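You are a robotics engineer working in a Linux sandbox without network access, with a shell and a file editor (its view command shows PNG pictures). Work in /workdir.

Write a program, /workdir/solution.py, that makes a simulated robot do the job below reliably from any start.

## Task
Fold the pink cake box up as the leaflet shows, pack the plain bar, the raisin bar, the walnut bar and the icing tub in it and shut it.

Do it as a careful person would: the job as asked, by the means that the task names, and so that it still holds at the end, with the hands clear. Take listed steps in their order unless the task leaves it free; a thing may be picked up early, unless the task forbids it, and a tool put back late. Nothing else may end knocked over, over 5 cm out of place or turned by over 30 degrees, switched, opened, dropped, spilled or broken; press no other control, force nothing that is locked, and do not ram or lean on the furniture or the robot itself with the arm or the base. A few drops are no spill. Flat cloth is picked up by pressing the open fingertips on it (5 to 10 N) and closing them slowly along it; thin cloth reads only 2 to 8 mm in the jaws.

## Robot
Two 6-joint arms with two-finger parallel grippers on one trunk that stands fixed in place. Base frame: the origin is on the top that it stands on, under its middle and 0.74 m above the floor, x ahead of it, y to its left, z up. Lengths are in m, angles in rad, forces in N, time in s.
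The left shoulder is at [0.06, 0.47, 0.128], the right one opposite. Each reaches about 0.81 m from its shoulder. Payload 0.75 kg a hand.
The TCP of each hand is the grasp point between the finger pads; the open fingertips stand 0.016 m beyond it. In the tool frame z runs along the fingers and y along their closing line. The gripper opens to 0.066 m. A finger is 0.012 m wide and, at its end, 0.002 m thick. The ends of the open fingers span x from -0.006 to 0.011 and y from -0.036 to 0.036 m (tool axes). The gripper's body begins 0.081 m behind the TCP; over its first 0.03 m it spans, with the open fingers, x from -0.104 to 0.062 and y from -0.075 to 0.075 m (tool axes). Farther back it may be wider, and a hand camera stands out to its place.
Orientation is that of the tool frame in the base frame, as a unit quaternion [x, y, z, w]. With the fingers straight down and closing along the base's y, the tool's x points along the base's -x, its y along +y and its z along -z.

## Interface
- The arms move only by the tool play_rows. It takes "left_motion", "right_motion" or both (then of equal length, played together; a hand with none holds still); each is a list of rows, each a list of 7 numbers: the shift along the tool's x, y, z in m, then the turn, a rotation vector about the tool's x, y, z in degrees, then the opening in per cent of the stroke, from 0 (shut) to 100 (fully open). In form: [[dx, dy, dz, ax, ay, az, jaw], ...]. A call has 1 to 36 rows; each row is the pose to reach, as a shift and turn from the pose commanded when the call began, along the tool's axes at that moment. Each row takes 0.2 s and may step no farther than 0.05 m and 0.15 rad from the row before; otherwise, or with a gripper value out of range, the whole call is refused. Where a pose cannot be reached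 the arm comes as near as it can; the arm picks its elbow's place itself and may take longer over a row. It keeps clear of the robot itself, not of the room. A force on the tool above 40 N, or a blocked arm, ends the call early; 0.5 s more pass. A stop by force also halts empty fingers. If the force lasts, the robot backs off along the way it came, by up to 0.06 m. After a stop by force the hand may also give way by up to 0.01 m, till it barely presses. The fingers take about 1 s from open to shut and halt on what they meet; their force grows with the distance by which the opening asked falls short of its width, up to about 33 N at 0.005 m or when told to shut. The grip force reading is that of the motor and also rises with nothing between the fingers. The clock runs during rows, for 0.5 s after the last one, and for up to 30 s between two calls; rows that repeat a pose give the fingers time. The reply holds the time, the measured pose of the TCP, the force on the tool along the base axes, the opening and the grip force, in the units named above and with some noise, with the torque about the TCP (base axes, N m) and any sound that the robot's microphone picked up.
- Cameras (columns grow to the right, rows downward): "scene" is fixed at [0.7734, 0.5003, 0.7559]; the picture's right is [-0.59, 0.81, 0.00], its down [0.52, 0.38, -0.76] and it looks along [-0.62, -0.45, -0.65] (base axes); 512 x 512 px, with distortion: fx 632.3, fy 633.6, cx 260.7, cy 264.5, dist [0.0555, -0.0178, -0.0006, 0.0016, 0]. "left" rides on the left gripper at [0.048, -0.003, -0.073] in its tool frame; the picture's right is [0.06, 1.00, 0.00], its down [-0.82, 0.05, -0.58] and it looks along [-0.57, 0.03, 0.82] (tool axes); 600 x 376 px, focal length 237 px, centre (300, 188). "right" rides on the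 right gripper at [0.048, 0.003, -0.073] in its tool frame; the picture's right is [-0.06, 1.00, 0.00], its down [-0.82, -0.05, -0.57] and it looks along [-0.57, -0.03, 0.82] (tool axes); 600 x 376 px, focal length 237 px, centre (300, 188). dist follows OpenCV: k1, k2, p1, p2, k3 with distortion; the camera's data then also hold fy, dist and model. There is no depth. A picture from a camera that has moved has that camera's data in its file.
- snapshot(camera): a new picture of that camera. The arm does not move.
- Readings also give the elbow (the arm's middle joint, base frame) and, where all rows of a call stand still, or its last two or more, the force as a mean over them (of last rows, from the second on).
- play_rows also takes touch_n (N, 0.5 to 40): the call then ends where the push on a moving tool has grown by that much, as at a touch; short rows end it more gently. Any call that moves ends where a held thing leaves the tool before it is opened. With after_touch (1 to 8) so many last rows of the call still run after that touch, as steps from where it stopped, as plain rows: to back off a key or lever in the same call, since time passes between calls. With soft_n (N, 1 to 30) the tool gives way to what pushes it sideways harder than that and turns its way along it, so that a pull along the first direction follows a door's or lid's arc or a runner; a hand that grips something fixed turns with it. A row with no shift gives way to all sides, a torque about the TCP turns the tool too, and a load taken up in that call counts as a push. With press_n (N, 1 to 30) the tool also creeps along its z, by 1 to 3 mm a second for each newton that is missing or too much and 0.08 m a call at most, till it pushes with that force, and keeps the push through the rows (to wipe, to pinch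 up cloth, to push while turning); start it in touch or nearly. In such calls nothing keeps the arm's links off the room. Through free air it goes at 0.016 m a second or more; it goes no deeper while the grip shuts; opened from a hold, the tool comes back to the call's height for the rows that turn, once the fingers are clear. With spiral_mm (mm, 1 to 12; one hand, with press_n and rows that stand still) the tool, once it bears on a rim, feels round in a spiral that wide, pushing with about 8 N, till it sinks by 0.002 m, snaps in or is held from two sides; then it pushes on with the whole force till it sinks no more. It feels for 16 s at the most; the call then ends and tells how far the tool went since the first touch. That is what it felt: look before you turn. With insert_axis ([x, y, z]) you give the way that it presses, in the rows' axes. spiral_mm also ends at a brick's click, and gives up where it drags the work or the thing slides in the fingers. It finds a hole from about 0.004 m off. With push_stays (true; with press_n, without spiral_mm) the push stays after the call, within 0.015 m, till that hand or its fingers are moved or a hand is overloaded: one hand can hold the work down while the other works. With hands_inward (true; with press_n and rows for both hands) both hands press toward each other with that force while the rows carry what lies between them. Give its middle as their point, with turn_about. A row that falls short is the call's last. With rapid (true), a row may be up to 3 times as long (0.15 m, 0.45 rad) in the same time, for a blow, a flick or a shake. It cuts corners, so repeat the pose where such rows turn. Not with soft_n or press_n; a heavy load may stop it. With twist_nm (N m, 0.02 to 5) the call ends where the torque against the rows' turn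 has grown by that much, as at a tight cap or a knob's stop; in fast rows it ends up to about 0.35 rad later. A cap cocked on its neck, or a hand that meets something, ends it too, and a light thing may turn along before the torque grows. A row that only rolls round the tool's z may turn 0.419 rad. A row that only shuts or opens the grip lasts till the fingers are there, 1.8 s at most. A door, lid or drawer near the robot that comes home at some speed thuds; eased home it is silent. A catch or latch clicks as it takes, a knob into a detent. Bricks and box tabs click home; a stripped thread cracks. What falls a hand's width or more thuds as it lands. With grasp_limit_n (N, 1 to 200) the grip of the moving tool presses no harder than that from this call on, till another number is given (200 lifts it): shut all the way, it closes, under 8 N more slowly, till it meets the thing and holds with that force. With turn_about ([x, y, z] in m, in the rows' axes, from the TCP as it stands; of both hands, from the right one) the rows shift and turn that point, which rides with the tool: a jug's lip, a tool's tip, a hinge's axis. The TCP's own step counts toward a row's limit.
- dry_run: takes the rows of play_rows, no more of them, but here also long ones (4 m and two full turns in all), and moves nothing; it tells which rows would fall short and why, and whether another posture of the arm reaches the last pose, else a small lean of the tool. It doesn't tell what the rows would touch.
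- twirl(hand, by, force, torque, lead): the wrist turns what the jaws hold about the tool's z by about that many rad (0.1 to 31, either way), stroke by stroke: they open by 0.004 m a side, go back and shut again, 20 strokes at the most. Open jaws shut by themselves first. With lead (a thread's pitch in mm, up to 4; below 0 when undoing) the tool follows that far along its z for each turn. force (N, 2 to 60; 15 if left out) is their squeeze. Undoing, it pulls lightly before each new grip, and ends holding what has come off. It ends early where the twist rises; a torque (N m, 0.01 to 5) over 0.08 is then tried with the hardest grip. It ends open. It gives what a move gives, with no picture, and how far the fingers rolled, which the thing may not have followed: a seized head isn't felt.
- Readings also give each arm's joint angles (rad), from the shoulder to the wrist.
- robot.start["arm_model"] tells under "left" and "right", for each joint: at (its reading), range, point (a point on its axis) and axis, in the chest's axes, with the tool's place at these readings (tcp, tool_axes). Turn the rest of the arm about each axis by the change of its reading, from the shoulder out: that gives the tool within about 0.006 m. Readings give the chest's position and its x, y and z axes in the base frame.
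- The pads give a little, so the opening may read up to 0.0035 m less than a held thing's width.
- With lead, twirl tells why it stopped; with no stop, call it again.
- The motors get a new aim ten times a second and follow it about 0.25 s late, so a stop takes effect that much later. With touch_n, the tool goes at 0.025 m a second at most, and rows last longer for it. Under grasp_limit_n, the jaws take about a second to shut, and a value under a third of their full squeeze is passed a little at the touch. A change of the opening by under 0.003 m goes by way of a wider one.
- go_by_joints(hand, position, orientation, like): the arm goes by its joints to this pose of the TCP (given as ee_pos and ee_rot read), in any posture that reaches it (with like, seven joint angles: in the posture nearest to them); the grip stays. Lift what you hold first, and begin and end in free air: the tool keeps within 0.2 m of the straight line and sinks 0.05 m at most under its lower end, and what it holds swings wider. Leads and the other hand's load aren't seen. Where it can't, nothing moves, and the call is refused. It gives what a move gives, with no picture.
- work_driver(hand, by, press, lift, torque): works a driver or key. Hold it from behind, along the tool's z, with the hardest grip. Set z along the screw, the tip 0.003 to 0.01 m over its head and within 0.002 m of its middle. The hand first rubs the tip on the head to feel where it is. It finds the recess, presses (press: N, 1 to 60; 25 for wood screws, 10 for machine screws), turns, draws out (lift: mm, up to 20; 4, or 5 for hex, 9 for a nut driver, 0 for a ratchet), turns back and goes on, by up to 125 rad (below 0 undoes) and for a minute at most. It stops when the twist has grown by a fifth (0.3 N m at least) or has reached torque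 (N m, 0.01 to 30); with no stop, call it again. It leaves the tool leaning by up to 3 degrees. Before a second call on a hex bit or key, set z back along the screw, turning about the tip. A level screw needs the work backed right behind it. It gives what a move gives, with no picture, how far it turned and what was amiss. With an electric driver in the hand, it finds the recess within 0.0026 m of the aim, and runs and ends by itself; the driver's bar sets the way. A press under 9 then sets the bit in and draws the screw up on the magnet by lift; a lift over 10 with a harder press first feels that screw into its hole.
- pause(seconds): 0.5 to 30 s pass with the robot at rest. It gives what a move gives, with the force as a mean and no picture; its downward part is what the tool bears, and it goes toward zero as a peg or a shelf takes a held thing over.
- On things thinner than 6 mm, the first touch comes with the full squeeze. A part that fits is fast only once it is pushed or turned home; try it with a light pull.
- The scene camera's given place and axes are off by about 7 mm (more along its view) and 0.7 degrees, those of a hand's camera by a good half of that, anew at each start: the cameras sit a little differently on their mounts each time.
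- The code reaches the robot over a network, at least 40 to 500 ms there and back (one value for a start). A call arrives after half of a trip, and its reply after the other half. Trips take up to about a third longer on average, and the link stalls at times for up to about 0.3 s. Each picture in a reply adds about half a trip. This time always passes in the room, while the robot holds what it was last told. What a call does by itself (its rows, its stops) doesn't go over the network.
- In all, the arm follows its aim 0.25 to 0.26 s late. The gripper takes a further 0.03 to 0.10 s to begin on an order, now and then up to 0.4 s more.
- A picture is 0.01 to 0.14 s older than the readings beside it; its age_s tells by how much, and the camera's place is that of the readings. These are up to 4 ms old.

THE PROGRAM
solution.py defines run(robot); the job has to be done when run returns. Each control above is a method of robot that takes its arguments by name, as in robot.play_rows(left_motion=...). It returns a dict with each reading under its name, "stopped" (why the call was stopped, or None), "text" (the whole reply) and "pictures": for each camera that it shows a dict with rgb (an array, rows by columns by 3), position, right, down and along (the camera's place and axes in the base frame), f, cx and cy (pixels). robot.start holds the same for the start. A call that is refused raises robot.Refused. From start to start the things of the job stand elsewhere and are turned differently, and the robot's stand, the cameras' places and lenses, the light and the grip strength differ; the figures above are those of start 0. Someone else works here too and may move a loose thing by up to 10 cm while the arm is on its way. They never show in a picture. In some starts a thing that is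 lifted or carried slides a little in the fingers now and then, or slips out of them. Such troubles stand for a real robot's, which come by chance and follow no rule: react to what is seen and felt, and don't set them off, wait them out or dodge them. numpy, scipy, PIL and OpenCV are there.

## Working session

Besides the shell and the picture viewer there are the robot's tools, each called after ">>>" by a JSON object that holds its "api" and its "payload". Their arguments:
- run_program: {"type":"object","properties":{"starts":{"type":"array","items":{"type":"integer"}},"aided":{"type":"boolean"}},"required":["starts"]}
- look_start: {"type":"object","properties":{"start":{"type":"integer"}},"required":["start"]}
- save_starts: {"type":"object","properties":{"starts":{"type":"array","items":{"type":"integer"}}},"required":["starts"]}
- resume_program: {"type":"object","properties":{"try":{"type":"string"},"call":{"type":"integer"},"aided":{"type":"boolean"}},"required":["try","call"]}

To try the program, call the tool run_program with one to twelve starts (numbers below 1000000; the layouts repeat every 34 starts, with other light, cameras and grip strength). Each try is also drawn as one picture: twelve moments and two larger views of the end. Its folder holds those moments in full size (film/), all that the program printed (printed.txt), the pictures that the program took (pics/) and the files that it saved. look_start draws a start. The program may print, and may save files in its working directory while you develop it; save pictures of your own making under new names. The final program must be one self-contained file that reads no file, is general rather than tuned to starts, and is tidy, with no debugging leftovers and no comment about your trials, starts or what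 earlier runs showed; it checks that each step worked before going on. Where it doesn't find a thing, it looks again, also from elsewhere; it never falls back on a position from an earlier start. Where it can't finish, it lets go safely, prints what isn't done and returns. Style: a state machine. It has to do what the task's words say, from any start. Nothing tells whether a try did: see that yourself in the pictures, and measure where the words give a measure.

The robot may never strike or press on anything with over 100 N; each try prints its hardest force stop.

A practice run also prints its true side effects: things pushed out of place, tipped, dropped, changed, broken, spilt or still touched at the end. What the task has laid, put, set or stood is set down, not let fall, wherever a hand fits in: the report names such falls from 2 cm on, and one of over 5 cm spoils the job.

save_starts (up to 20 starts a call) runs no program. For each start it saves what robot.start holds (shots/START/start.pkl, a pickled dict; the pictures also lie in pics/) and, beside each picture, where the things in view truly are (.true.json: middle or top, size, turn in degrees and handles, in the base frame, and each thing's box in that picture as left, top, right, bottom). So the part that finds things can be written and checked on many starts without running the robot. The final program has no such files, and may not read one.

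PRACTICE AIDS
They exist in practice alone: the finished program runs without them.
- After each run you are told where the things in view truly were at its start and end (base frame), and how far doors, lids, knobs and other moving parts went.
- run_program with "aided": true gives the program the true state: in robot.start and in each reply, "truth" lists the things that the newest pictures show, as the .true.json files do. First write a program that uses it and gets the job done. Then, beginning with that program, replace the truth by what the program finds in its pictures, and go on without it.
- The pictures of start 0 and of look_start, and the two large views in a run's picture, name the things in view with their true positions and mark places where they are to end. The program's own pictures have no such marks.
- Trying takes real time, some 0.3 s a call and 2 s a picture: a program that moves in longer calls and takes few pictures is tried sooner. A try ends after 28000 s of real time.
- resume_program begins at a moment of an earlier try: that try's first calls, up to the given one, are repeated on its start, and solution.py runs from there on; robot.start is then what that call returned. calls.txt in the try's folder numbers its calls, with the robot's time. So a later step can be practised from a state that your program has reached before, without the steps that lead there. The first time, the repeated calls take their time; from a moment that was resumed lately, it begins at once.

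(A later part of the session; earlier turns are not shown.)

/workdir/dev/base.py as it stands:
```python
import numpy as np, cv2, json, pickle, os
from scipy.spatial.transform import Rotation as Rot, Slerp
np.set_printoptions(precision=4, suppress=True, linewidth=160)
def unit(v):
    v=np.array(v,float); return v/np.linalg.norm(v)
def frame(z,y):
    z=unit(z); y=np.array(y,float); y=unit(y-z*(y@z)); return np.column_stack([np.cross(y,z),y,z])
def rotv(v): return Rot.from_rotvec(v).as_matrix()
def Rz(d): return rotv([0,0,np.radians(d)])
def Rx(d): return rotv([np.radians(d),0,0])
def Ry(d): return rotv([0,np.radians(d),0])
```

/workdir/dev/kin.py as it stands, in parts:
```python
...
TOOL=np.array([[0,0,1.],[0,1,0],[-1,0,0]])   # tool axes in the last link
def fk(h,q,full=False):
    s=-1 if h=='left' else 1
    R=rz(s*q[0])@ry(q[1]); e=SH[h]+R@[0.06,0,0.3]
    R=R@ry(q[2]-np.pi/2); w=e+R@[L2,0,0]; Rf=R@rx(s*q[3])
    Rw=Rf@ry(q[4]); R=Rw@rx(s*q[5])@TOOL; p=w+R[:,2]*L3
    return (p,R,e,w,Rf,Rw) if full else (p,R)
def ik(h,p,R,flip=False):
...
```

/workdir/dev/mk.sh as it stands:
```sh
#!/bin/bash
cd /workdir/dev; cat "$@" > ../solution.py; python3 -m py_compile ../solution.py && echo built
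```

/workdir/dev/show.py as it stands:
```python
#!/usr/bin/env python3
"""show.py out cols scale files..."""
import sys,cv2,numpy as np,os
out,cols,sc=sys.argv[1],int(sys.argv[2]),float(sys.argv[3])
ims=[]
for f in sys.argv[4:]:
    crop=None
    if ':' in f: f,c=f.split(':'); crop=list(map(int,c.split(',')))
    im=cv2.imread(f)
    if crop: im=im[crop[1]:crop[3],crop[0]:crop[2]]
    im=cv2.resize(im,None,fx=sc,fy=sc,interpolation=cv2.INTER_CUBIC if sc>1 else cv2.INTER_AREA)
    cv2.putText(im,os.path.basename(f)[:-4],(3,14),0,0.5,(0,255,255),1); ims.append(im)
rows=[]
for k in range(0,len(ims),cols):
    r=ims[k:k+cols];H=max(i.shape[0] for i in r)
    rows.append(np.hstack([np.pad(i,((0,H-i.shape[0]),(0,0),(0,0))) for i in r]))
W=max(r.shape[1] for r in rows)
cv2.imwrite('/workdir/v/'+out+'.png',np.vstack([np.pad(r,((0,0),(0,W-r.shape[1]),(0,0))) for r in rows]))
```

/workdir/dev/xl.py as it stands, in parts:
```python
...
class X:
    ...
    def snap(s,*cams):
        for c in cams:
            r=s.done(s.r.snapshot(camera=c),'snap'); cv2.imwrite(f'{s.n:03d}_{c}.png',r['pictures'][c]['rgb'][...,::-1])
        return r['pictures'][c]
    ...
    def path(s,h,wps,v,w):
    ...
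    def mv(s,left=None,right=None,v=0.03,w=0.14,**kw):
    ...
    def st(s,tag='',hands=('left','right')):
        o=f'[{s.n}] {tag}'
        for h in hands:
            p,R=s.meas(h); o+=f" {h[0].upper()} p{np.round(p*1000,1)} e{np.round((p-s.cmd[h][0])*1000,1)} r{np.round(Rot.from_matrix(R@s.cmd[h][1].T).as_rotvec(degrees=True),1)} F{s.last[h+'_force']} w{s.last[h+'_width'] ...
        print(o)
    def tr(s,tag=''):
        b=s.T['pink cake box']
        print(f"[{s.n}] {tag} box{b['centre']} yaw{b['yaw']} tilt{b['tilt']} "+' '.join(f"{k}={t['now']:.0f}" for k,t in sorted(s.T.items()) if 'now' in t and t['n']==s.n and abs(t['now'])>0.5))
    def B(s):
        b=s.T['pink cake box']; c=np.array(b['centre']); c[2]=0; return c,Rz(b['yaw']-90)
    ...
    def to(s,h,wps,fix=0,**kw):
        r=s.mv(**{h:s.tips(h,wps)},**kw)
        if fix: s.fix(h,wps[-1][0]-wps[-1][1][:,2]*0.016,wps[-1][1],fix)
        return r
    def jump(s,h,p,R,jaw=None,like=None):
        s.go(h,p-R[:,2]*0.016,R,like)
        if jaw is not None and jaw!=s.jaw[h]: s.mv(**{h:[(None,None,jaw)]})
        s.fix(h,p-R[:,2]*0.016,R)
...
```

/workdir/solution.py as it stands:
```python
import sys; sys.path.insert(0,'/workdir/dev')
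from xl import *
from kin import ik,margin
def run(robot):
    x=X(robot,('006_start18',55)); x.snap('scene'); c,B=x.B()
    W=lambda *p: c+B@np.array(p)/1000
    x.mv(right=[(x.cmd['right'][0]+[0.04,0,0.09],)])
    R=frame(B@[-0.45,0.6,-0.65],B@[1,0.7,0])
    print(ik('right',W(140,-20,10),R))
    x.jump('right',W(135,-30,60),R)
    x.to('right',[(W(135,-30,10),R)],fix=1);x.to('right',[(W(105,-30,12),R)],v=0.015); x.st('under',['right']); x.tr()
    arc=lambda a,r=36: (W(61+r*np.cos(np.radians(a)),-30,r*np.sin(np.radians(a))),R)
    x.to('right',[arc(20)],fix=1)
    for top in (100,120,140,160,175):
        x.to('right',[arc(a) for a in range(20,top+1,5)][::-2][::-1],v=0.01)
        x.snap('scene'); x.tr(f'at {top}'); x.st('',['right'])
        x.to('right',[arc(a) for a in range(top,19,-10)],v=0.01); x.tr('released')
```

View /workdir/v/a.png

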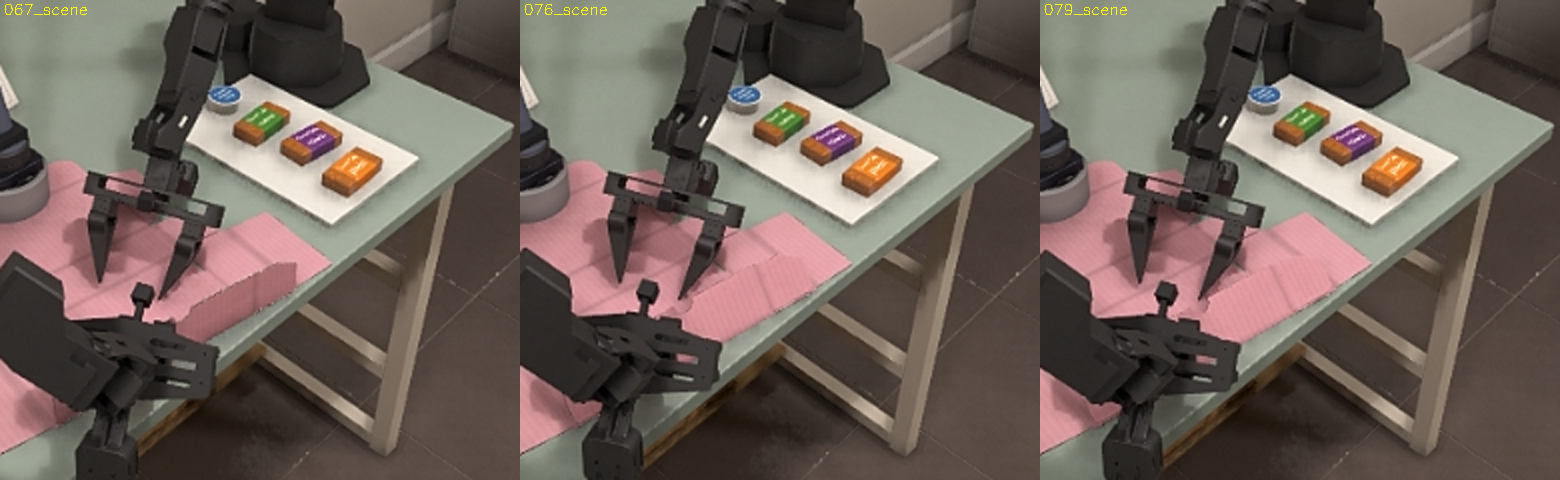

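```bash
cd /workdir
cd dev; for g in osmesa egl; do MUJOCO_GL=$g python3 -c "
import mujoco
m=mujoco.MjModel.from_xml_string('<mujoco><worldbody><light pos=\"0 0 1\"/><geom size=\"0.1\"/></worldbody></mujoco>');d=mujoco.MjData(m);mujoco.mj_forward(m,d)
r=mujoco.Renderer(m,100,100);r.update_scene(d);print('$g',r.render().mean())" 2>&1 | tail -1; done; which gcc g++ cc
```

```text
AttributeError: 'NoneType' object has no attribute 'glGetError'
AttributeError: 'NoneType' object has no attribute 'eglQueryString'which: no gcc in (/usr/local/sbin:/usr/local/bin:/usr/sbin:/usr/bin:/sbin:/bin)
which: no g++ in (/usr/local/sbin:/usr/local/bin:/usr/sbin:/usr/bin:/sbin:/bin)
which: no cc in (/usr/local/sbin:/usr/local/bin:/usr/sbin:/usr/bin:/sbin:/bin)
```

```bash
cd /workdir/dev && cat > model.py <<'E'
"""offline geometry: blank, grippers, clearances, drawing (mm in the box frame unless said)"""
from base import *
from kin import *
from scipy.spatial import ConvexHull,cKDTree
def mir(P): return [(x,-y) for x,y in P][::-1]
ear=[(64,93.5),(116,93.5),(116,125),(102,150.5),(64,150.5)]
bear=[(-x+1,y) if x>70 else (-x,y) for x,y in ear][::-1]
wing=[(-121,88),(-124,98),(-133,112),(-147,124),(-163,132),(-180,136),(-213,136),(-234,88)]
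PAN={ # name: parent, pivot, axis, outline
 'floor':(None,None,None,[(-61,-96),(61,-96),(61,96),(-61,96)]),
 'fwall':('floor',(61,0),(0,-1),[(61,-93.5),(117,-93.5),(117,93.5),(61,93.5)]),
 'bwall':('floor',(-61,0),(0,1),[(-118,-93.5),(-61,-93.5),(-61,93.5),(-118,93.5)]),
 'lid':('bwall',(-118,0),(0,1),[(-238,-88),(-118,-88),(-118,88),(-238,88)]),
 'tuck':('lid',(-238,0),(0,1),[(-290,-66),(-284,-79),(-272,-84),(-238,-84),(-238,84),(-272,84),(-284,79),(-290,66)])}
for n,s in(('R',1),('L',-1)):
    f=(lambda P:P) if s>0 else mir
    PAN[n+'fear']=('fwall',(0,s*93.5),(s,0),f(ear)); PAN[n+'bear']=('bwall',(0,s*93.5),(s,0),f(bear))
    PAN[n+'wing']=('lid',(0,s*88),(s,0),f(wing))
    PAN[n+'out']=('floor',(0,s*96),(s,0),f([(-61,96),(61,96),(61,153),(-61,153)]))
    PAN[n+'top']=(n+'out',(0,s*153),(s,0),f([(-59,153),(59,153),(59,157.7),(-59,157.7)]))
    PAN[n+'in']=(n+'top',(0,s*157.7),(s,0),f([(-57,157.7),(57,157.7),(57,213.6),(-57,213.6)]))
def poses(A):
    T={}
    for n,(par,pv,ax,P) in PAN.items():
        if par is None: T[n]=(np.eye(3),np.array([0,0,1.])); continue
        R0,t0=T[par]; Q=rotv(np.array([*ax,0.])*np.radians(A.get(n,0))); pv=np.array([*pv,0.])
        T[n]=(R0@Q,t0+R0@(pv-Q@pv))
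    return T
def panels(A):
    T=poses(A); return {n:np.array([(*p,0.) for p in PAN[n][3]])@T[n][0].T+T[n][1] for n in PAN}
def boxp(x,y,z): return np.array([(a,b,c) for a in x for b in y for c in z],float)
def grip(w):
    """convex parts in the tool frame, origin at the fingertips"""
    P={}
    for n,s in(('f+',1),('f-',-1)):
        pts=[]
        for z,x0,x1,y0,y1 in((0,-4,7,0,1.5),(-20,-9.5,12.5,0.5,10),(-45,-16,19,2,19),(-72,-24,30,3,25),(-97,-18,22,3,24)):
            pts+=[(x,s*(w/2+y),z) for x in(x0,x1) for y in(y0,y1)]
        P[n]=np.array(pts,float)
    P['rail']=boxp((-24,26),(-75,75),(-128,-95))
    P['cam']=boxp((26,62),(-12,12),(-113,-84))
    P['d405']=boxp((-115,-60),(-23,23),(-160,-106))
    P['mount']=boxp((-60,-20),(-15,15),(-150,-110))
    P['motor']=boxp((-32,32),(-30,30),(-235,-128))
    return P
def surf(P,step=4):
    h=ConvexHull(P); out=[P]
    for t in h.simplices:
        a,b,c=P[t]; n=int(max(np.linalg.norm(b-a),np.linalg.norm(c-a),np.linalg.norm(c-b))/step)+1
        u,v=np.meshgrid(np.arange(n+1)/n,np.arange(n+1)/n); m=u+v<=1
        out.append(a+u[m][:,None]*(b-a)+v[m][:,None]*(c-a))
    Q=np.vstack(out); return Q[np.unique(np.round(Q/(step*.7)),axis=0,return_index=True)[1]] if 0 else np.vstack([P,Q[np.unique(np.round(Q/(step*.7)),axis=0,return_index=True)[1]]])
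_S={}
def gsurf(w):
    w=round(w)
    if w not in _S: _S[w]={n:surf(P,3 if n[0]=='f' else 7) for n,P in grip(w).items()}
    return _S[w]
def armparts(h,tip,R,w,c,B,dense=True):
    """tip (mm) and R in the box frame; c (m), B: box pose. -> parts in the box frame, joints"""
    G={n:P@R.T+tip for n,P in (gsurf(w) if dense else grip(w)).items()}
    Rw=B@R; q=ik(h,c+B@tip/1000-Rw[:,2]*.016,Rw)
    if q is not None:
        _,_,e,wr,Rf,_=fk(h,q,True); e=B.T@(e-c)*1000; Rf=B.T@Rf
        P=boxp((0,315),(-28,28),(-22,22)); G['fore']=(surf(P,10) if dense else P)@Rf.T+e
    return G,q
def pansurf(A,names=None):
    out={}
    for n,P in panels(A).items():
        if names and n not in names: continue
        nn=unit(np.cross(P[1]-P[0],P[2]-P[0])); out[n]=surf(np.vstack([P+nn*.8,P-nn*.8]),3)
    return out
def gaps(G,H,lim=15):
    out={}
    for b,Q in H.items():
        t=cKDTree(Q)
        for a,P in G.items():
            d=t.query(P,distance_upper_bound=lim)[0].min()
            if d<lim: out[a+'/'+b]=round(d)
    return out
def polegap(G,c,B):
    P=np.vstack(list(G.values()))@B.T/1000+c; r=np.hypot(P[:,0],P[:,1])
    return round(1000*float(np.min(r-np.where(P[:,2]<0.1,0.05,0.018))))
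def draw(A,hands,view,c=None,B=None,size=420,sc=1.0,mid=(0,0,60)):
    """view: (azimuth, elevation) of the eye in degrees"""
    az,el=np.radians(view); d=-np.array([np.cos(az)*np.cos(el),np.sin(az)*np.cos(el),np.sin(el)])
    r=unit(np.cross(d,[0,0,1.])) if abs(view[1])<89.9 else np.array([-np.sin(az),np.cos(az),0]); M=np.array([r,np.cross(d,r),d])
    im=np.full((size,size,3),235,np.uint8); Z=np.full((size,size),1e9)
    yy,xx=np.mgrid[:size,:size]
    def face(P,col):
        Q=(P-mid)@M.T*sc+[size/2,size/2,0]; n=np.cross(Q[1]-Q[0],Q[2]-Q[0]); ln=np.linalg.norm(n)
        m=np.zeros((size,size),np.uint8); pts=np.round(Q[:,:2]*8).astype(np.int32)
        if ln<1e-9: return
        if abs(n[2])/ln<0.03: cv2.polylines(im,[pts],True,[int(v*.6) for v in col],2,8,3); return
        cv2.fillPoly(m,[pts],1,8,3)
        if len(P)>3: cv2.polylines(m,[pts],True,2,1,8,3)
        k=m>0; z=Q[0,2]-(n[0]*(xx[k]-Q[0,0])+n[1]*(yy[k]-Q[0,1]))/n[2]; z=np.clip(z,Q[:,2].min(),Q[:,2].max()); ok=z<Z[k]
        iy,ix=yy[k][ok],xx[k][ok]; Z[iy,ix]=z[ok]
        sh=0.55+0.45*abs(n@unit([.3,.5,.8]))/ln
        im[iy,ix]=(np.array(col)*sh)[None]*np.where(m[iy,ix]==2,.5,1)[:,None]
    for n,P in (A.items() if isinstance(next(iter(A.values()),0),np.ndarray) else panels(A).items()): face(P,(190,170,255))
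    for G,col in zip(hands,((230,140,80),(80,190,80),(60,160,230))):
        for n,P in G.items():
            for t in ConvexHull(P).simplices: face(P[t],col)
    return im
def tool(yaw,pitch,roll=0):
    """fingers point along heading yaw, pitch degrees below level; roll 0: jaws close level, active camera below"""
    return Rz(yaw)@Ry(pitch)@TOOL@Rz(roll)
E
cat > t.py <<'E'
from model import *
c=np.array([.263,-.021,0]);B=Rz(-8)
Rl=frame([0.3,-0.5,-0.8],[-1,-0.6,0]); R=frame([-0.45,0.6,-0.65],[1,0.7,0])
A={'fwall':137}
for dense in (1,0):
    GL,q=armparts('left',np.array([-35,10,2.]),Rl,66,c,B,dense); GR,q2=armparts('right',np.array([34,-35,22.]),R,0,c,B,dense)
    if dense: print(gaps(GL,GR),gaps(GL,pansurf(A)),gaps(GR,pansurf(A)),{n:P[:,2].min().round() for n,P in GR.items()})
cv2.imwrite('../v/a.png',np.hstack([draw(A,[GL,GR],v) for v in((0,90),(-90,0),(-30,30))]))
E
python3 t.py
```

```text
{} {'f+/floor': 2, 'f-/floor': 1, 'f+/bwall': 1} {'f+/fwall': 0, 'f-/fwall': 0} {'f+': np.float64(19.0), 'f-': np.float64(19.0), 'rail': np.float64(65.0), 'cam': np.float64(96.0), 'd405': np.float64(4.0), 'mount': np.float64(48.0), 'motor': np.float64(81.0), 'fore': np.float64(128.0)}
```

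View /workdir/v/a.png

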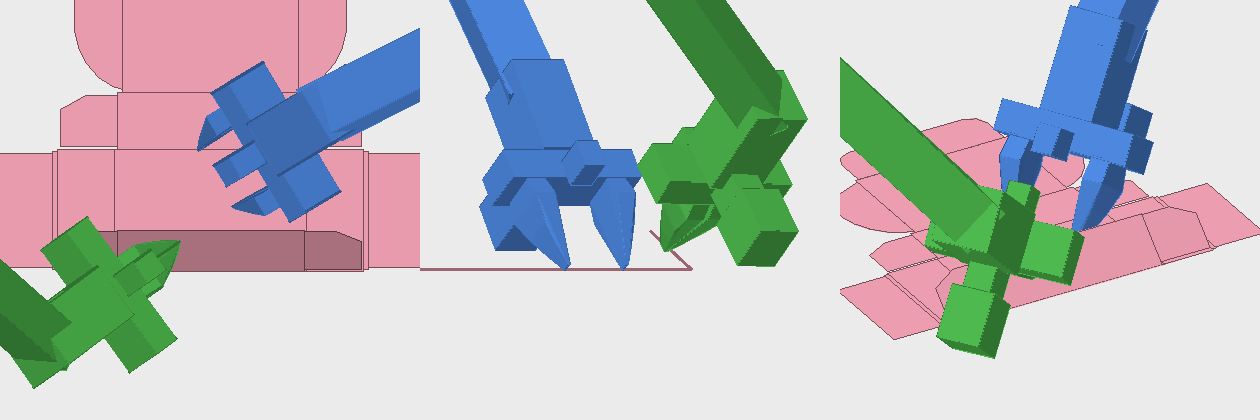

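```bash
cd /workdir/dev && cat > e7.py <<'E'
import sys; sys.path.insert(0,'/workdir/dev')
from xl import *
from model import tool,ik
def run(robot):
    x=X(robot); c,B=x.B()
    W=lambda *p: c+B@np.array(p)/1000
    Rl=B@tool(-90,55,0)
    x.jump('left',W(0,20,40),Rl,100)
    x.to('left',[(W(0,20,-10),Rl)],touch_n=4)
    x.mv(left=[(x.cmd['left'][0]-[0,0,0.014],)]); x.st('hold',['left'])
    R=B@tool(90,32,90); low=R[:,1]*0.033*np.sign(R[2,1])
    print(ik('right',W(0,-240,30)+low,R))
    x.jump('right',W(0,-235,30)+low,R); x.snap('right')
    x.to('right',[(W(0,-235,-20)+low,R)],touch_n=3); x.st('touch',['right'])
    p0=x.cmd['right'][0]
    x.mv(right=[(p0-[0,0,0.005],)]); x.st('press',['right']); x.snap('right')
    for d in (10,15,20,25,30,35,40,50):
        x.mv(right=[(p0-[0,0,0.005]+B@[0,d/1000,0],)],v=0.003); x.st(f'{d}',['right']); x.snap('right'); x.tr()
    x.snap('scene')
E
./mk.sh e7.py
```

```text
built
```

>>> {"api": "run_program", "payload": {"starts": [18], "aided": true}}

```text
start 18: the program ran to its end; ended at 28 s after 28 calls; force stops 5, the hardest at 40 N; side effects: cake box is still touched; picture: runs/010_start18/film.png
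truly, at the start (base frame, m): pink cake box middle [0.25, -0.026, 0.001], turned 84.0 degrees; plain bar middle [0.277, 0.312, 0.02], turned 93.0 degrees; pink cake box inside top [0.246, -0.026, 0.002], turned 84.0 degrees; raisin bar middle [0.205, 0.324, 0.02], turned 85.0 degrees; walnut bar middle [0.133, 0.312, 0.02], turned 94.0 degrees; icing tub middle [0.064, 0.317, 0.021], turned 90.0 degrees; small cutting board middle [0.172, 0.317, 0.005], turned 90.0 degrees; pink cake box right inner wall middle [0.268, 0.158, 0.001], turned to 0.0 degrees (shut 90.0, open 0.0); pink cake box right wall top middle [0.265, 0.128, 0.001], turned to 0.0 degrees (shut 90.0, open 0.0); pink cake box left inner wall middle [0.231, -0.211, 0.001], turned to 0.0 degrees (shut 90.0, open 0.0); pink cake box left front ear middle [0.325, -0.155, 0.001], turned to -0.0 degrees (shut 90.0, open 0.0); pink cake box right outer wall middle [0.262, 0.097, 0.001], turned to 0.0 degrees (shut 90.0, open 0.0); pink cake box left wall top middle [0.234, -0.181, 0.001], turned to 0.0 degrees (shut 90.0, open 0.0); pink cake box right front ear middle [0.349, 0.085, 0.001], turned to -0.0 degrees (shut 90.0, open 0.0); pink cake box right back ear middle [0.174, 0.102, 0.001], turned to 0.0 degrees (shut 90.0, open 0.0); pink cake box left outer wall middle [0.237, -0.15, 0.001], turned to 0.0 degrees (shut 90.0, open 0.0)
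truly, at the end (base frame, m): pink cake box middle [0.249, -0.017, 0.001], turned 85.0 degrees; plain bar middle [0.277, 0.312, 0.02], turned 93.0 degrees; pink cake box inside top [0.245, -0.016, 0.002], turned 85.0 degrees; raisin bar middle [0.205, 0.324, 0.02], turned 85.0 degrees; walnut bar middle [0.133, 0.312, 0.02], turned 94.0 degrees; icing tub middle [0.064, 0.317, 0.021], turned 90.0 degrees; pink cake box left inner wall middle [0.233, -0.202, 0.001], turned to 0.1 degrees (shut 90.0, open 0.0); pink cake box left wall top middle [0.236, -0.171, 0.001], turned to 0.0 degrees (shut 90.0, open 0.0); pink cake box front wall middle [0.338, -0.024, 0.001], turned to 0.1 degrees (shut 90.0, open 0.0); pink cake box left outer wall middle [0.239, -0.141, 0.001], turned to -0.0 degrees (shut 90.0, open 0.0); pink cake box back wall middle [0.16, -0.009, 0.001], turned to -0.0 degrees (shut 90.0, open 0.0); pink cake box right outer wall middle [0.26, 0.107, 0.001], turned to 0.0 degrees (shut 90.0, open 0.0); pink cake box left front ear middle [0.327, -0.144, 0.001], turned to 0.0 degrees (shut 90.0, open 0.0); pink cake box right front ear middle [0.348, 0.096, 0.001], turned to 0.0 degrees (shut 90.0, open 0.0); pink cake box right wall top middle [0.263, 0.138, 0.001], turned to 0.0 degrees (shut 90.0, open 0.0); pink cake box right back ear middle [0.172, 0.111, 0.001], turned to 0.0 degrees (shut 90.0, open 0.0)
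truly, parts that move: pink cake box right inner wall turns from 90 (shut) to 0 (open) degrees: 0 at the start, 0 to 0 on the way, -0 at the end; pink cake box right wall top turns from 90 (shut) to 0 (open) degrees: 0 at the start, 0 to 0 on the way, 0 at the end; pink cake box left inner wall turns from 90 (shut) to 0 (open) degrees: 0 at the start, 0 to 0.1 on the way, 0.1 at the end; pink cake box left front ear turns from 90 (shut) to 0 (open) degrees: -0 at the start, -0 to -0 on the way, 0 at the end; pink cake box right outer wall turns from 90 (shut) to 0 (open) degrees: 0 at the start, 0 to 0 on the way, 0 at the end; pink cake box left wall top turns from 90 (shut) to 0 (open) degrees: 0 at the start, 0 to 0 on the way, 0 at the end; pink cake box right front ear turns from 90 (shut) to 0 (open) degrees: -0 at the start, -0 to -0 on the way, 0 at the end; pink cake box right back ear turns from 90 (shut) to 0 (open) degrees: 0 at the start, 0 to 0 on the way, 0 at the end
; the commanded pose now lies on the row's line, as far along as the tool got
[5] hold L p[254.8   0.3  15.4] e[ 0.7 -1.9 14. ] r[-0.9 -0.1  0.3] F[-0.5, 2.6, 9.5] w66.1
[ 0.3493 -0.1127  2.796   1.7     0.8766 -1.027 ]
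  STOP 9 stopped in row 2 (right hand): the force on the tool changed by as much as was asked; the commanded pose now lies on the row's line, as far along as the tool got
[9] touch R p[ 227.7 -256.2   39.6] e[0. 0. 0.] r[0. 0. 0.] F[0.2, -1.3, 2.3] w65.4
[10] press R p[ 227.9 -256.4   39.2] e[ 0.2 -0.2  4.6] r[ 0.1  0.2 -0.1] F[-7.3, -12.7, 19.4] w64.8
  STOP 12 stopped in row 4 (right hand): the force on the tool passed its limit at 40 N (the readings are from after the stop); the commanded pose is now the measured one
[12] 10 R p[ 230.5 -253.9   39.9] e[0. 0. 0.] r[0. 0. 0.] F[0.7, 1.8, 2.5] w65.5
[13]  box[0.251, -0.029, 0.001] yaw84.0 tilt0 
  STOP 14 stopped in row 5 (right hand): the force on the tool passed its limit at 40 N (the readings are from after the stop); the commanded pose is now the measured one
[14] 15 R p[ 234.2 -249.7   40.2] e[0. 0. 0.] r[0. 0. 0.] F[0.4, 1.0, 3.1] w65.4
[15]  box[0.251, -0.029, 0.001] yaw84.0 tilt0 
  STOP 16 stopped in row 6 (right hand): the force on the tool passed its limit at 40 N (the readings are from after the stop); the commanded pose is now the measured one
[16] 20 R p[ 237.1 -246.9   40.1] e[0. 0. 0.] r[0. 0. 0.] F[1.2, 1.6, 2.2] w65.5
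[17]  box[0.251, -0.029, 0.001] yaw84.0 tilt0 
[18] 25 R p[ 239.2 -237.9   40.4] e[ 8.9 -6.6  5.8] r[ 0.7 -0.5 -2. ] F[-4.5, -15.7, 19.9] w64.6
[19]  box[0.251, -0.029, 0.001] yaw84.0 tilt0 
  STOP 20 stopped in row 2 (right hand): the force on the tool passed its limit at 40 N (the readings are from after the stop); the commanded pose is now the measured one
[20] 30 R p[ 239.6 -236.7   40.5] e[0. 0. 0.] r[0. 0. 0.] F[0.1, 3.0, 0.7] w65.2
[21]  box[0.251, -0.029, 0.001] yaw84.0 tilt0 
[22] 35 R p[ 240.3 -226.8   40.7] e[ 8.9 -5.4  6.1] r[ 0.7 -0.9 -1.7] F[-4.7, -17.0, 21.3] w64.3
[23]  box[0.25, -0.022, 0.001] yaw85.0 tilt0 
[24] 40 R p[ 239.8 -223.7   40.8] e[ 7.9 -7.3  6.2] r[ 0.7 -0.8 -1.9] F[-5.6, -17.8, 20.8] w64.3
[25]  box[0.25, -0.018, 0.001] yaw85.0 tilt0 
  STOP 26 stopped in row 3 (right hand): the force on the tool passed its limit at 40 N (the readings are from after the stop); the commanded pose is now the measured one
[26] 50 R p[ 240.3 -221.4   41.4] e[0. 0. 0.] r[0. 0. 0.] F[0.7, 2.2, 1.6] w65.4
[27]  box[0.249, -0.017, 0.001] yaw85.0 tilt0
```

```bash
cd /workdir; P=runs/010_start18; dev/show.py a 3 1.5 $P/011_right.png:150,0,500,250 $P/021_right.png:150,0,500,250 $P/027_right.png:150,0,500,250
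```

```text
(no output)
```

View /workdir/v/a.png

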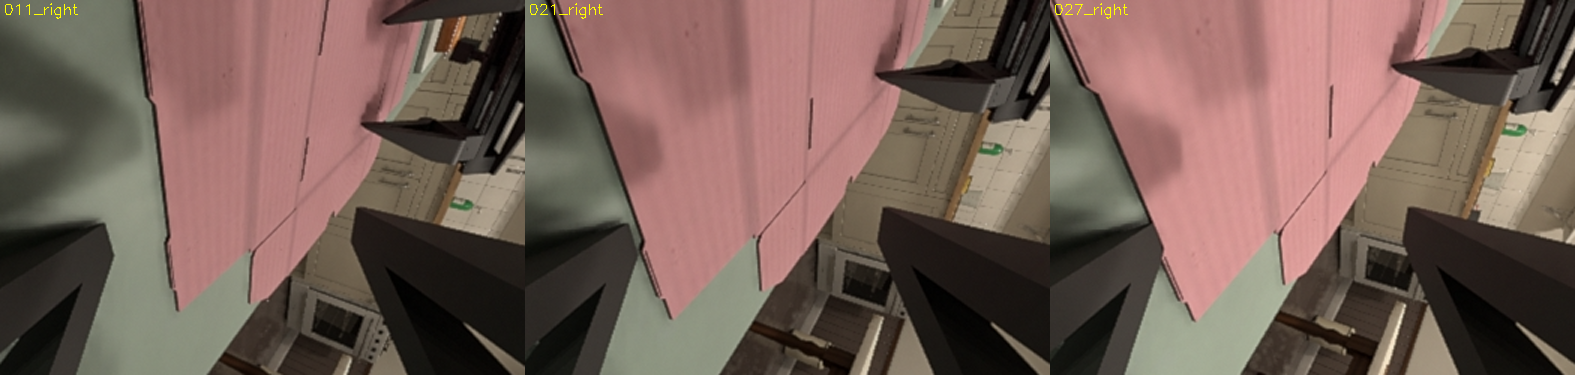

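```bash
cd /workdir/dev && cat > e8.py <<'E'
import sys; sys.path.insert(0,'/workdir/dev')
from xl import *
from model import tool,ik
def run(robot):
    x=X(robot,('010_start18',28)); c,B=x.B()
    p0=x.cmd['right'][0]
    for d,z in ((2,2),(4,4),(5,7),(6,11),(7,16),(9,22),(12,30)):
        x.mv(right=[(p0+B@[0,d/1000,z/1000],)],v=0.002); x.st(f'{d}',['right']); x.snap('right'); x.tr()
    x.snap('scene')
E
./mk.sh e8.py
```

```text
built
```

>>> {"api": "resume_program", "payload": {"try": "010_start18", "call": 28, "aided": true}}

```text
start 18: the program ran to its end; ended at 38 s after 15 calls; force stops 5, the hardest at 43 N; side effects: none; picture: runs/011_start18/film.png
truly, at the start (base frame, m): pink cake box middle [0.25, -0.026, 0.001], turned 84.0 degrees; plain bar middle [0.277, 0.312, 0.02], turned 93.0 degrees; pink cake box inside top [0.246, -0.026, 0.002], turned 84.0 degrees; raisin bar middle [0.205, 0.324, 0.02], turned 85.0 degrees; walnut bar middle [0.133, 0.312, 0.02], turned 94.0 degrees; icing tub middle [0.064, 0.317, 0.021], turned 90.0 degrees; small cutting board middle [0.172, 0.317, 0.005], turned 90.0 degrees; pink cake box right inner wall middle [0.268, 0.158, 0.001], turned to 0.0 degrees (shut 90.0, open 0.0); pink cake box right wall top middle [0.265, 0.128, 0.001], turned to 0.0 degrees (shut 90.0, open 0.0); pink cake box left inner wall middle [0.231, -0.211, 0.001], turned to 0.0 degrees (shut 90.0, open 0.0); pink cake box left front ear middle [0.325, -0.155, 0.001], turned to -0.0 degrees (shut 90.0, open 0.0); pink cake box right outer wall middle [0.262, 0.097, 0.001], turned to 0.0 degrees (shut 90.0, open 0.0); pink cake box left wall top middle [0.234, -0.181, 0.001], turned to 0.0 degrees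 (shut 90.0, open 0.0); pink cake box right front ear middle [0.349, 0.085, 0.001], turned to -0.0 degrees (shut 90.0, open 0.0); pink cake box right back ear middle [0.174, 0.102, 0.001], turned to 0.0 degrees (shut 90.0, open 0.0); pink cake box left outer wall middle [0.237, -0.15, 0.001], turned to 0.0 degrees (shut 90.0, open 0.0)
truly, at the end (base frame, m): pink cake box middle [0.249, -0.013, 0.001], turned 85.0 degrees; plain bar middle [0.277, 0.312, 0.02], turned 93.0 degrees; pink cake box inside top [0.245, -0.012, 0.002], turned 85.0 degrees; raisin bar middle [0.205, 0.324, 0.02], turned 85.0 degrees; walnut bar middle [0.133, 0.312, 0.02], turned 94.0 degrees; icing tub middle [0.064, 0.317, 0.021], turned 90.0 degrees; pink cake box left inner wall middle [0.233, -0.198, 0.001], turned to -0.0 degrees (shut 90.0, open 0.0); pink cake box left wall top middle [0.235, -0.167, 0.001], turned to -0.0 degrees (shut 90.0, open 0.0); pink cake box front wall middle [0.338, -0.02, 0.001], turned to 0.1 degrees (shut 90.0, open 0.0); pink cake box back wall middle [0.16, -0.005, 0.001], turned to -0.0 degrees (shut 90.0, open 0.0); pink cake box left outer wall middle [0.238, -0.137, 0.001], turned to 0.0 degrees (shut 90.0, open 0.0); pink cake box right outer wall middle [0.26, 0.111, 0.001], turned to 0.0 degrees (shut 90.0, open 0.0); pink cake box left front ear middle [0.326, -0.14, 0.001], turned to -0.0 degrees (shut 90.0, open 0.0); pink cake box right front ear middle [0.347, 0.1, 0.001], turned to 0.0 degrees (shut 90.0, open 0.0); pink cake box right wall top middle [0.262, 0.142, 0.001], turned to -0.0 degrees (shut 90.0, open 0.0); pink cake box left back ear middle [0.151, -0.125, 0.001], turned to 0.0 degrees (shut 90.0, open 0.0)
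truly, parts that move: pink cake box right inner wall turns from 90 (shut) to 0 (open) degrees: 0 at the start, 0 to 0 on the way, -0 at the end; pink cake box right wall top turns from 90 (shut) to 0 (open) degrees: 0 at the start, 0 to 0 on the way, -0 at the end; pink cake box left inner wall turns from 90 (shut) to 0 (open) degrees: 0 at the start, 0 to 0 on the way, -0 at the end; pink cake box left front ear turns from 90 (shut) to 0 (open) degrees: -0 at the start, -0 to -0 on the way, -0 at the end; pink cake box right outer wall turns from 90 (shut) to 0 (open) degrees: 0 at the start, 0 to 0 on the way, 0 at the end; pink cake box left wall top turns from 90 (shut) to 0 (open) degrees: 0 at the start, 0 to 0 on the way, -0 at the end; pink cake box right front ear turns from 90 (shut) to 0 (open) degrees: -0 at the start, -0 to -0 on the way, 0 at the end; pink cake box right back ear turns from 90 (shut) to 0 (open) degrees: 0 at the start, 0 to 0 on the way, 0 at the end
[29] 2 R p[ 238.8 -219.9   40.6] e[-1.7 -0.5 -2.8] r[0.1 2.8 0.9] F[-1.1, -3.2, 1.1] w65.7
[30]  box[0.249, -0.015, 0.001] yaw85.0 tilt0 
[31] 4 R p[ 237.5 -217.3   40.9] e[-3.1  0.1 -4.5] r[-0.2  2.9  1.2] F[-0.5, -1.9, -3.2] w65.8
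[32]  box[0.249, -0.013, 0.001] yaw85.0 tilt0 
[33] 5 R p[ 237.6 -216.3   43.2] e[-3.1  0.1 -5.2] r[-0.3  3.   1.1] F[-0.9, -0.3, -3.5] w65.8
[34]  box[0.249, -0.013, 0.001] yaw85.0 tilt0 
[35] 6 R p[ 238.1 -215.4   47. ] e[-2.7  0.  -5.4] r[-0.2  3.   1. ] F[0.3, -0.5, -2.9] w65.8
[36]  box[0.249, -0.013, 0.001] yaw85.0 tilt0 
[37] 7 R p[ 238.2 -214.5   52.3] e[-2.7 -0.1 -5.1] r[-0.3  3.   1.2] F[-1.0, -1.2, -3.8] w65.8
[38]  box[0.249, -0.013, 0.001] yaw85.0 tilt0 
[39] 9 R p[ 238.1 -213.2   57.9] e[-3.  -0.8 -5.5] r[-0.3  3.   1.1] F[-0.5, -0.8, -3.5] w65.8
[40]  box[0.249, -0.013, 0.001] yaw85.0 tilt0 
[41] 12 R p[ 238.9 -209.9   65.3] e[-2.4 -0.5 -6.1] r[-0.3  3.   1.1] F[-0.1, -1.2, -3.6] w65.8
[42]  box[0.249, -0.013, 0.001] yaw85.0 tilt0
```

```bash
cd /workdir/dev && cat > e9.py <<'E'
import sys; sys.path.insert(0,'/workdir/dev')
from xl import *
from model import tool,ik
def run(robot):
    x=X(robot); c,B=x.B()
    W=lambda *p: c+B@np.array(p)/1000
    Rl=B@tool(-90,55,0)
    x.jump('left',W(0,20,40),Rl,100)
    x.to('left',[(W(0,20,-10),Rl)],touch_n=4)
    x.mv(left=[(x.cmd['left'][0]-[0,0,0.016],)]); x.st('hold',['left'])
    R=B@tool(90,65,90); low=R[:,1]*0.033*np.sign(R[2,1])
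    x.jump('right',W(0,-232,30)+low,R); x.snap('right')
    x.to('right',[(W(0,-232,-20)+low,R)],touch_n=3); x.st('touch',['right'])
    p0=x.cmd['right'][0]
    x.mv(right=[(p0-[0,0,0.001],)]); x.st('press',['right']); x.snap('right')
    for d,z in ((10,-1),(15,-1),(20,-1),(25,-1),(27,4),(28,8),(29,13),(31,20),(34,30),(38,40),(44,50),(34,50)):
        x.mv(right=[(p0+B@[0,d/1000,z/1000],)],v=0.003); x.st(f'{d},{z}',['right']); x.snap('right'); x.tr()
    x.snap('scene'); x.st()
E
./mk.sh e9.py
```

```text
built
```

>>> {"api": "run_program", "payload": {"starts": [18], "aided": true}}

```text
start 18: the program ran to its end; ended at 34 s after 36 calls; force stops 2, the hardest at 40 N; side effects: cake box is still touched; picture: runs/012_start18/film.png
truly, at the start (base frame, m): pink cake box middle [0.25, -0.026, 0.001], turned 84.0 degrees; plain bar middle [0.277, 0.312, 0.02], turned 93.0 degrees; pink cake box inside top [0.246, -0.026, 0.002], turned 84.0 degrees; raisin bar middle [0.205, 0.324, 0.02], turned 85.0 degrees; walnut bar middle [0.133, 0.312, 0.02], turned 94.0 degrees; icing tub middle [0.064, 0.317, 0.021], turned 90.0 degrees; small cutting board middle [0.172, 0.317, 0.005], turned 90.0 degrees; pink cake box right inner wall middle [0.268, 0.158, 0.001], turned to 0.0 degrees (shut 90.0, open 0.0); pink cake box right wall top middle [0.265, 0.128, 0.001], turned to 0.0 degrees (shut 90.0, open 0.0); pink cake box left inner wall middle [0.231, -0.211, 0.001], turned to 0.0 degrees (shut 90.0, open 0.0); pink cake box left front ear middle [0.325, -0.155, 0.001], turned to -0.0 degrees (shut 90.0, open 0.0); pink cake box right outer wall middle [0.262, 0.097, 0.001], turned to 0.0 degrees (shut 90.0, open 0.0); pink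 cake box left wall top middle [0.234, -0.181, 0.001], turned to 0.0 degrees (shut 90.0, open 0.0); pink cake box right front ear middle [0.349, 0.085, 0.001], turned to -0.0 degrees (shut 90.0, open 0.0); pink cake box right back ear middle [0.174, 0.102, 0.001], turned to 0.0 degrees (shut 90.0, open 0.0); pink cake box left outer wall middle [0.237, -0.15, 0.001], turned to 0.0 degrees (shut 90.0, open 0.0)
truly, at the end (base frame, m): pink cake box middle [0.251, -0.029, 0.001], turned 84.0 degrees; plain bar middle [0.277, 0.312, 0.02], turned 93.0 degrees; pink cake box inside top [0.247, -0.029, 0.002], turned 84.0 degrees; raisin bar middle [0.205, 0.324, 0.02], turned 85.0 degrees; walnut bar middle [0.133, 0.312, 0.02], turned 94.0 degrees; icing tub middle [0.064, 0.317, 0.021], turned 90.0 degrees; pink cake box left wall top middle [0.236, -0.183, 0.001], turned to 0.0 degrees (shut 90.0, open 0.0); pink cake box left inner wall middle [0.233, -0.214, 0.001], turned to 0.0 degrees (shut 90.0, open 0.0); pink cake box left outer wall middle [0.239, -0.153, 0.001], turned to 0.0 degrees (shut 90.0, open 0.0); pink cake box front wall middle [0.34, -0.038, 0.001], turned to 0.1 degrees (shut 90.0, open 0.0); pink cake box right outer wall middle [0.264, 0.095, 0.001], turned to 0.0 degrees (shut 90.0, open 0.0); pink cake box back wall middle [0.162, -0.02, 0.001], turned to -0.0 degrees (shut 90.0, open 0.0); pink cake box left back ear middle [0.152, -0.14, 0.001], turned to 0.0 degrees (shut 90.0, open 0.0); pink cake box right front ear middle [0.351, 0.082, 0.001], turned to 0.0 degrees (shut 90.0, open 0.0); pink cake box left front ear middle [0.327, -0.157, 0.001], turned to 0.0 degrees (shut 90.0, open 0.0); pink cake box right wall top middle [0.267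, 0.126, 0.001], turned to -0.0 degrees (shut 90.0, open 0.0)
truly, parts that move: pink cake box right inner wall turns from 90 (shut) to 0 (open) degrees: 0 at the start, 0 to 0 on the way, -0 at the end; pink cake box right wall top turns from 90 (shut) to 0 (open) degrees: 0 at the start, 0 to 0 on the way, -0 at the end; pink cake box left inner wall turns from 90 (shut) to 0 (open) degrees: 0 at the start, 0 to 0 on the way, 0 at the end; pink cake box left front ear turns from 90 (shut) to 0 (open) degrees: -0 at the start, -0 to -0 on the way, 0 at the end; pink cake box right outer wall turns from 90 (shut) to 0 (open) degrees: 0 at the start, 0 to 0 on the way, 0 at the end; pink cake box left wall top turns from 90 (shut) to 0 (open) degrees: 0 at the start, 0 to 0 on the way, 0 at the end; pink cake box right front ear turns from 90 (shut) to 0 (open) degrees: -0 at the start, -0 to -0 on the way, 0 at the end; pink cake box right back ear turns from 90 (shut) to 0 (open) degrees: 0 at the start, 0 to 0 on the way, 0 at the end
ch as was asked; the commanded pose now lies on the row's line, as far along as the tool got
[9] touch R p[ 228.8 -233.4   28.6] e[0. 0. 0.] r[0. 0. 0.] F[-0.7, -1.9, 5.9] w65.5
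[10] press R p[ 228.8 -233.3   28.7] e[0.  0.1 1.1] r[0.  0.1 0. ] F[-1.4, -0.9, 4.0] w65.6
[12] 10,-1 R p[ 230.1 -230.8   28.6] e[ 0.3 -7.3  1. ] r[-0.2  0.5 -0.7] F[-6.7, -15.8, 17.7] w65.9
[13]  box[0.251, -0.029, 0.001] yaw84.0 tilt0 
[14] 15,-1 R p[ 231.4 -227.8   28.8] e[ 1.  -9.3  1.2] r[-0.2  0.5 -1. ] F[-9.2, -21.1, 23.7] w65.9
[15]  box[0.251, -0.029, 0.001] yaw84.0 tilt0 
  STOP 16 stopped in row 2 (right hand): the force on the tool passed its limit at 40 N (the readings are from after the stop); the commanded pose is now the measured one
[16] 20,-1 R p[ 231.5 -227.1   28.5] e[0. 0. 0.] r[0. 0. 0.] F[0.8, 0.7, 0.5] w65.6
[17]  box[0.251, -0.029, 0.001] yaw84.0 tilt0 
  STOP 18 stopped in row 7 (right hand): the force on the tool passed its limit at 40 N (the readings are from after the stop); the commanded pose is now the measured one
[18] 25,-1 R p[ 233.9 -221.1   28.2] e[0. 0. 0.] r[0. 0. 0.] F[0.3, 1.9, -1.1] w65.7
[19]  box[0.251, -0.029, 0.001] yaw84.0 tilt0 
[20] 27,4 R p[ 230.  -208.8   31.3] e[-1.6 -2.3 -1.3] r[-0.2  0.4 -0.2] F[-1.6, -3.5, 0.4] w66.0
[21]  box[0.251, -0.029, 0.001] yaw84.0 tilt0 
[22] 28,8 R p[ 230.3 -209.    31.6] e[-1.4 -3.4 -5. ] r[-0.6  0.5 -0.4] F[0.1, -1.7, -2.0] w66.0
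[23]  box[0.251, -0.029, 0.001] yaw84.0 tilt0 
[24] 29,13 R p[ 229.4 -208.7   36.4] e[-2.4 -4.1 -5.2] r[-0.8  0.7 -0.3] F[0.7, 0.7, -3.4] w66.0
[25]  box[0.251, -0.029, 0.001] yaw84.0 tilt0 
[26] 31,20 R p[ 229.8 -207.    42. ] e[-2.2 -4.4 -6.6] r[-0.9  0.7 -0.3] F[0.1, 1.1, -3.2] w66.0
[27]  box[0.251, -0.029, 0.001] yaw84.0 tilt0 
[28] 34,30 R p[ 230.2 -203.1   53.1] e[-2.2 -3.5 -5.5] r[-0.9  0.7 -0.3] F[-0.6, 0.6, -2.7] w66.0
[29]  box[0.251, -0.029, 0.001] yaw84.0 tilt0 
[30] 38,40 R p[ 231.2 -199.4   62.4] e[-1.6 -3.8 -6.2] r[-0.9  0.7 -0.3] F[-0.1, 0.0, -3.5] w66.0
[31]  box[0.251, -0.029, 0.001] yaw84.0 tilt0 
[32] 44,50 R p[ 232.  -193.    72.2] e[-1.4 -3.4 -6.4] r[-0.9  0.7 -0.3] F[-0.6, -0.6, -3.5] w66.0
[33]  box[0.251, -0.029, 0.001] yaw84.0 tilt0 
[34] 34,50 R p[ 232.9 -198.    76.3] e[ 0.5  1.6 -2.3] r[-0.2  0.2 -0.2] F[2.3, 2.1, -0.6] w66.0
[35]  box[0.251, -0.029, 0.001] yaw84.0 tilt0 
[36]  L p[254.8  -1.3  15.9] e[ 1.1 -3.3 16.7] r[-1.1 -0.1 -0.1] F[-0.6, 0.8, 0.4] w66.2 R p[ 232.9 -198.    76.3] e[ 0.5  1.6 -2.3] r[-0.2  0.2 -0.2] F[2.3, 2.1, -0.6] w66.0
```

```bash
cd /workdir/dev && cat > e10.py <<'E'
import sys; sys.path.insert(0,'/workdir/dev')
from xl import *
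from model import tool,ik
def run(robot):
    x=X(robot,('012_start18',9)); c,B=x.B()
    W=lambda *p: c+B@np.array(p)/1000
    R=x.cmd['right'][1]; dn=[float(v) for v in R.T@[0,0,-1]]
    x.mv(right=[(x.cmd['right'][0]+[0,0,0.002],)]); x.st('',['right'])
    for k in range(4):
        r=x.mv(right=[(x.cmd['right'][0]+B@[0,0.007,0],)],v=0.0007,press_n=1,insert_axis=dn); x.st(f'{k}',['right']); x.tr()
    print(r['text'][-400:])
    x.snap('right')
    p0=x.cmd['right'][0]
    for d,z in ((1,4),(2,8),(3,13),(5,20),(8,30),(12,40),(2,40)):
        x.mv(right=[(p0+B@[0,d/1000,z/1000],)],v=0.003); x.st(f'{d},{z}',['right']); x.snap('right'); x.tr()
    x.snap('scene'); x.st()
E
./mk.sh e10.py
```

```text
built
```

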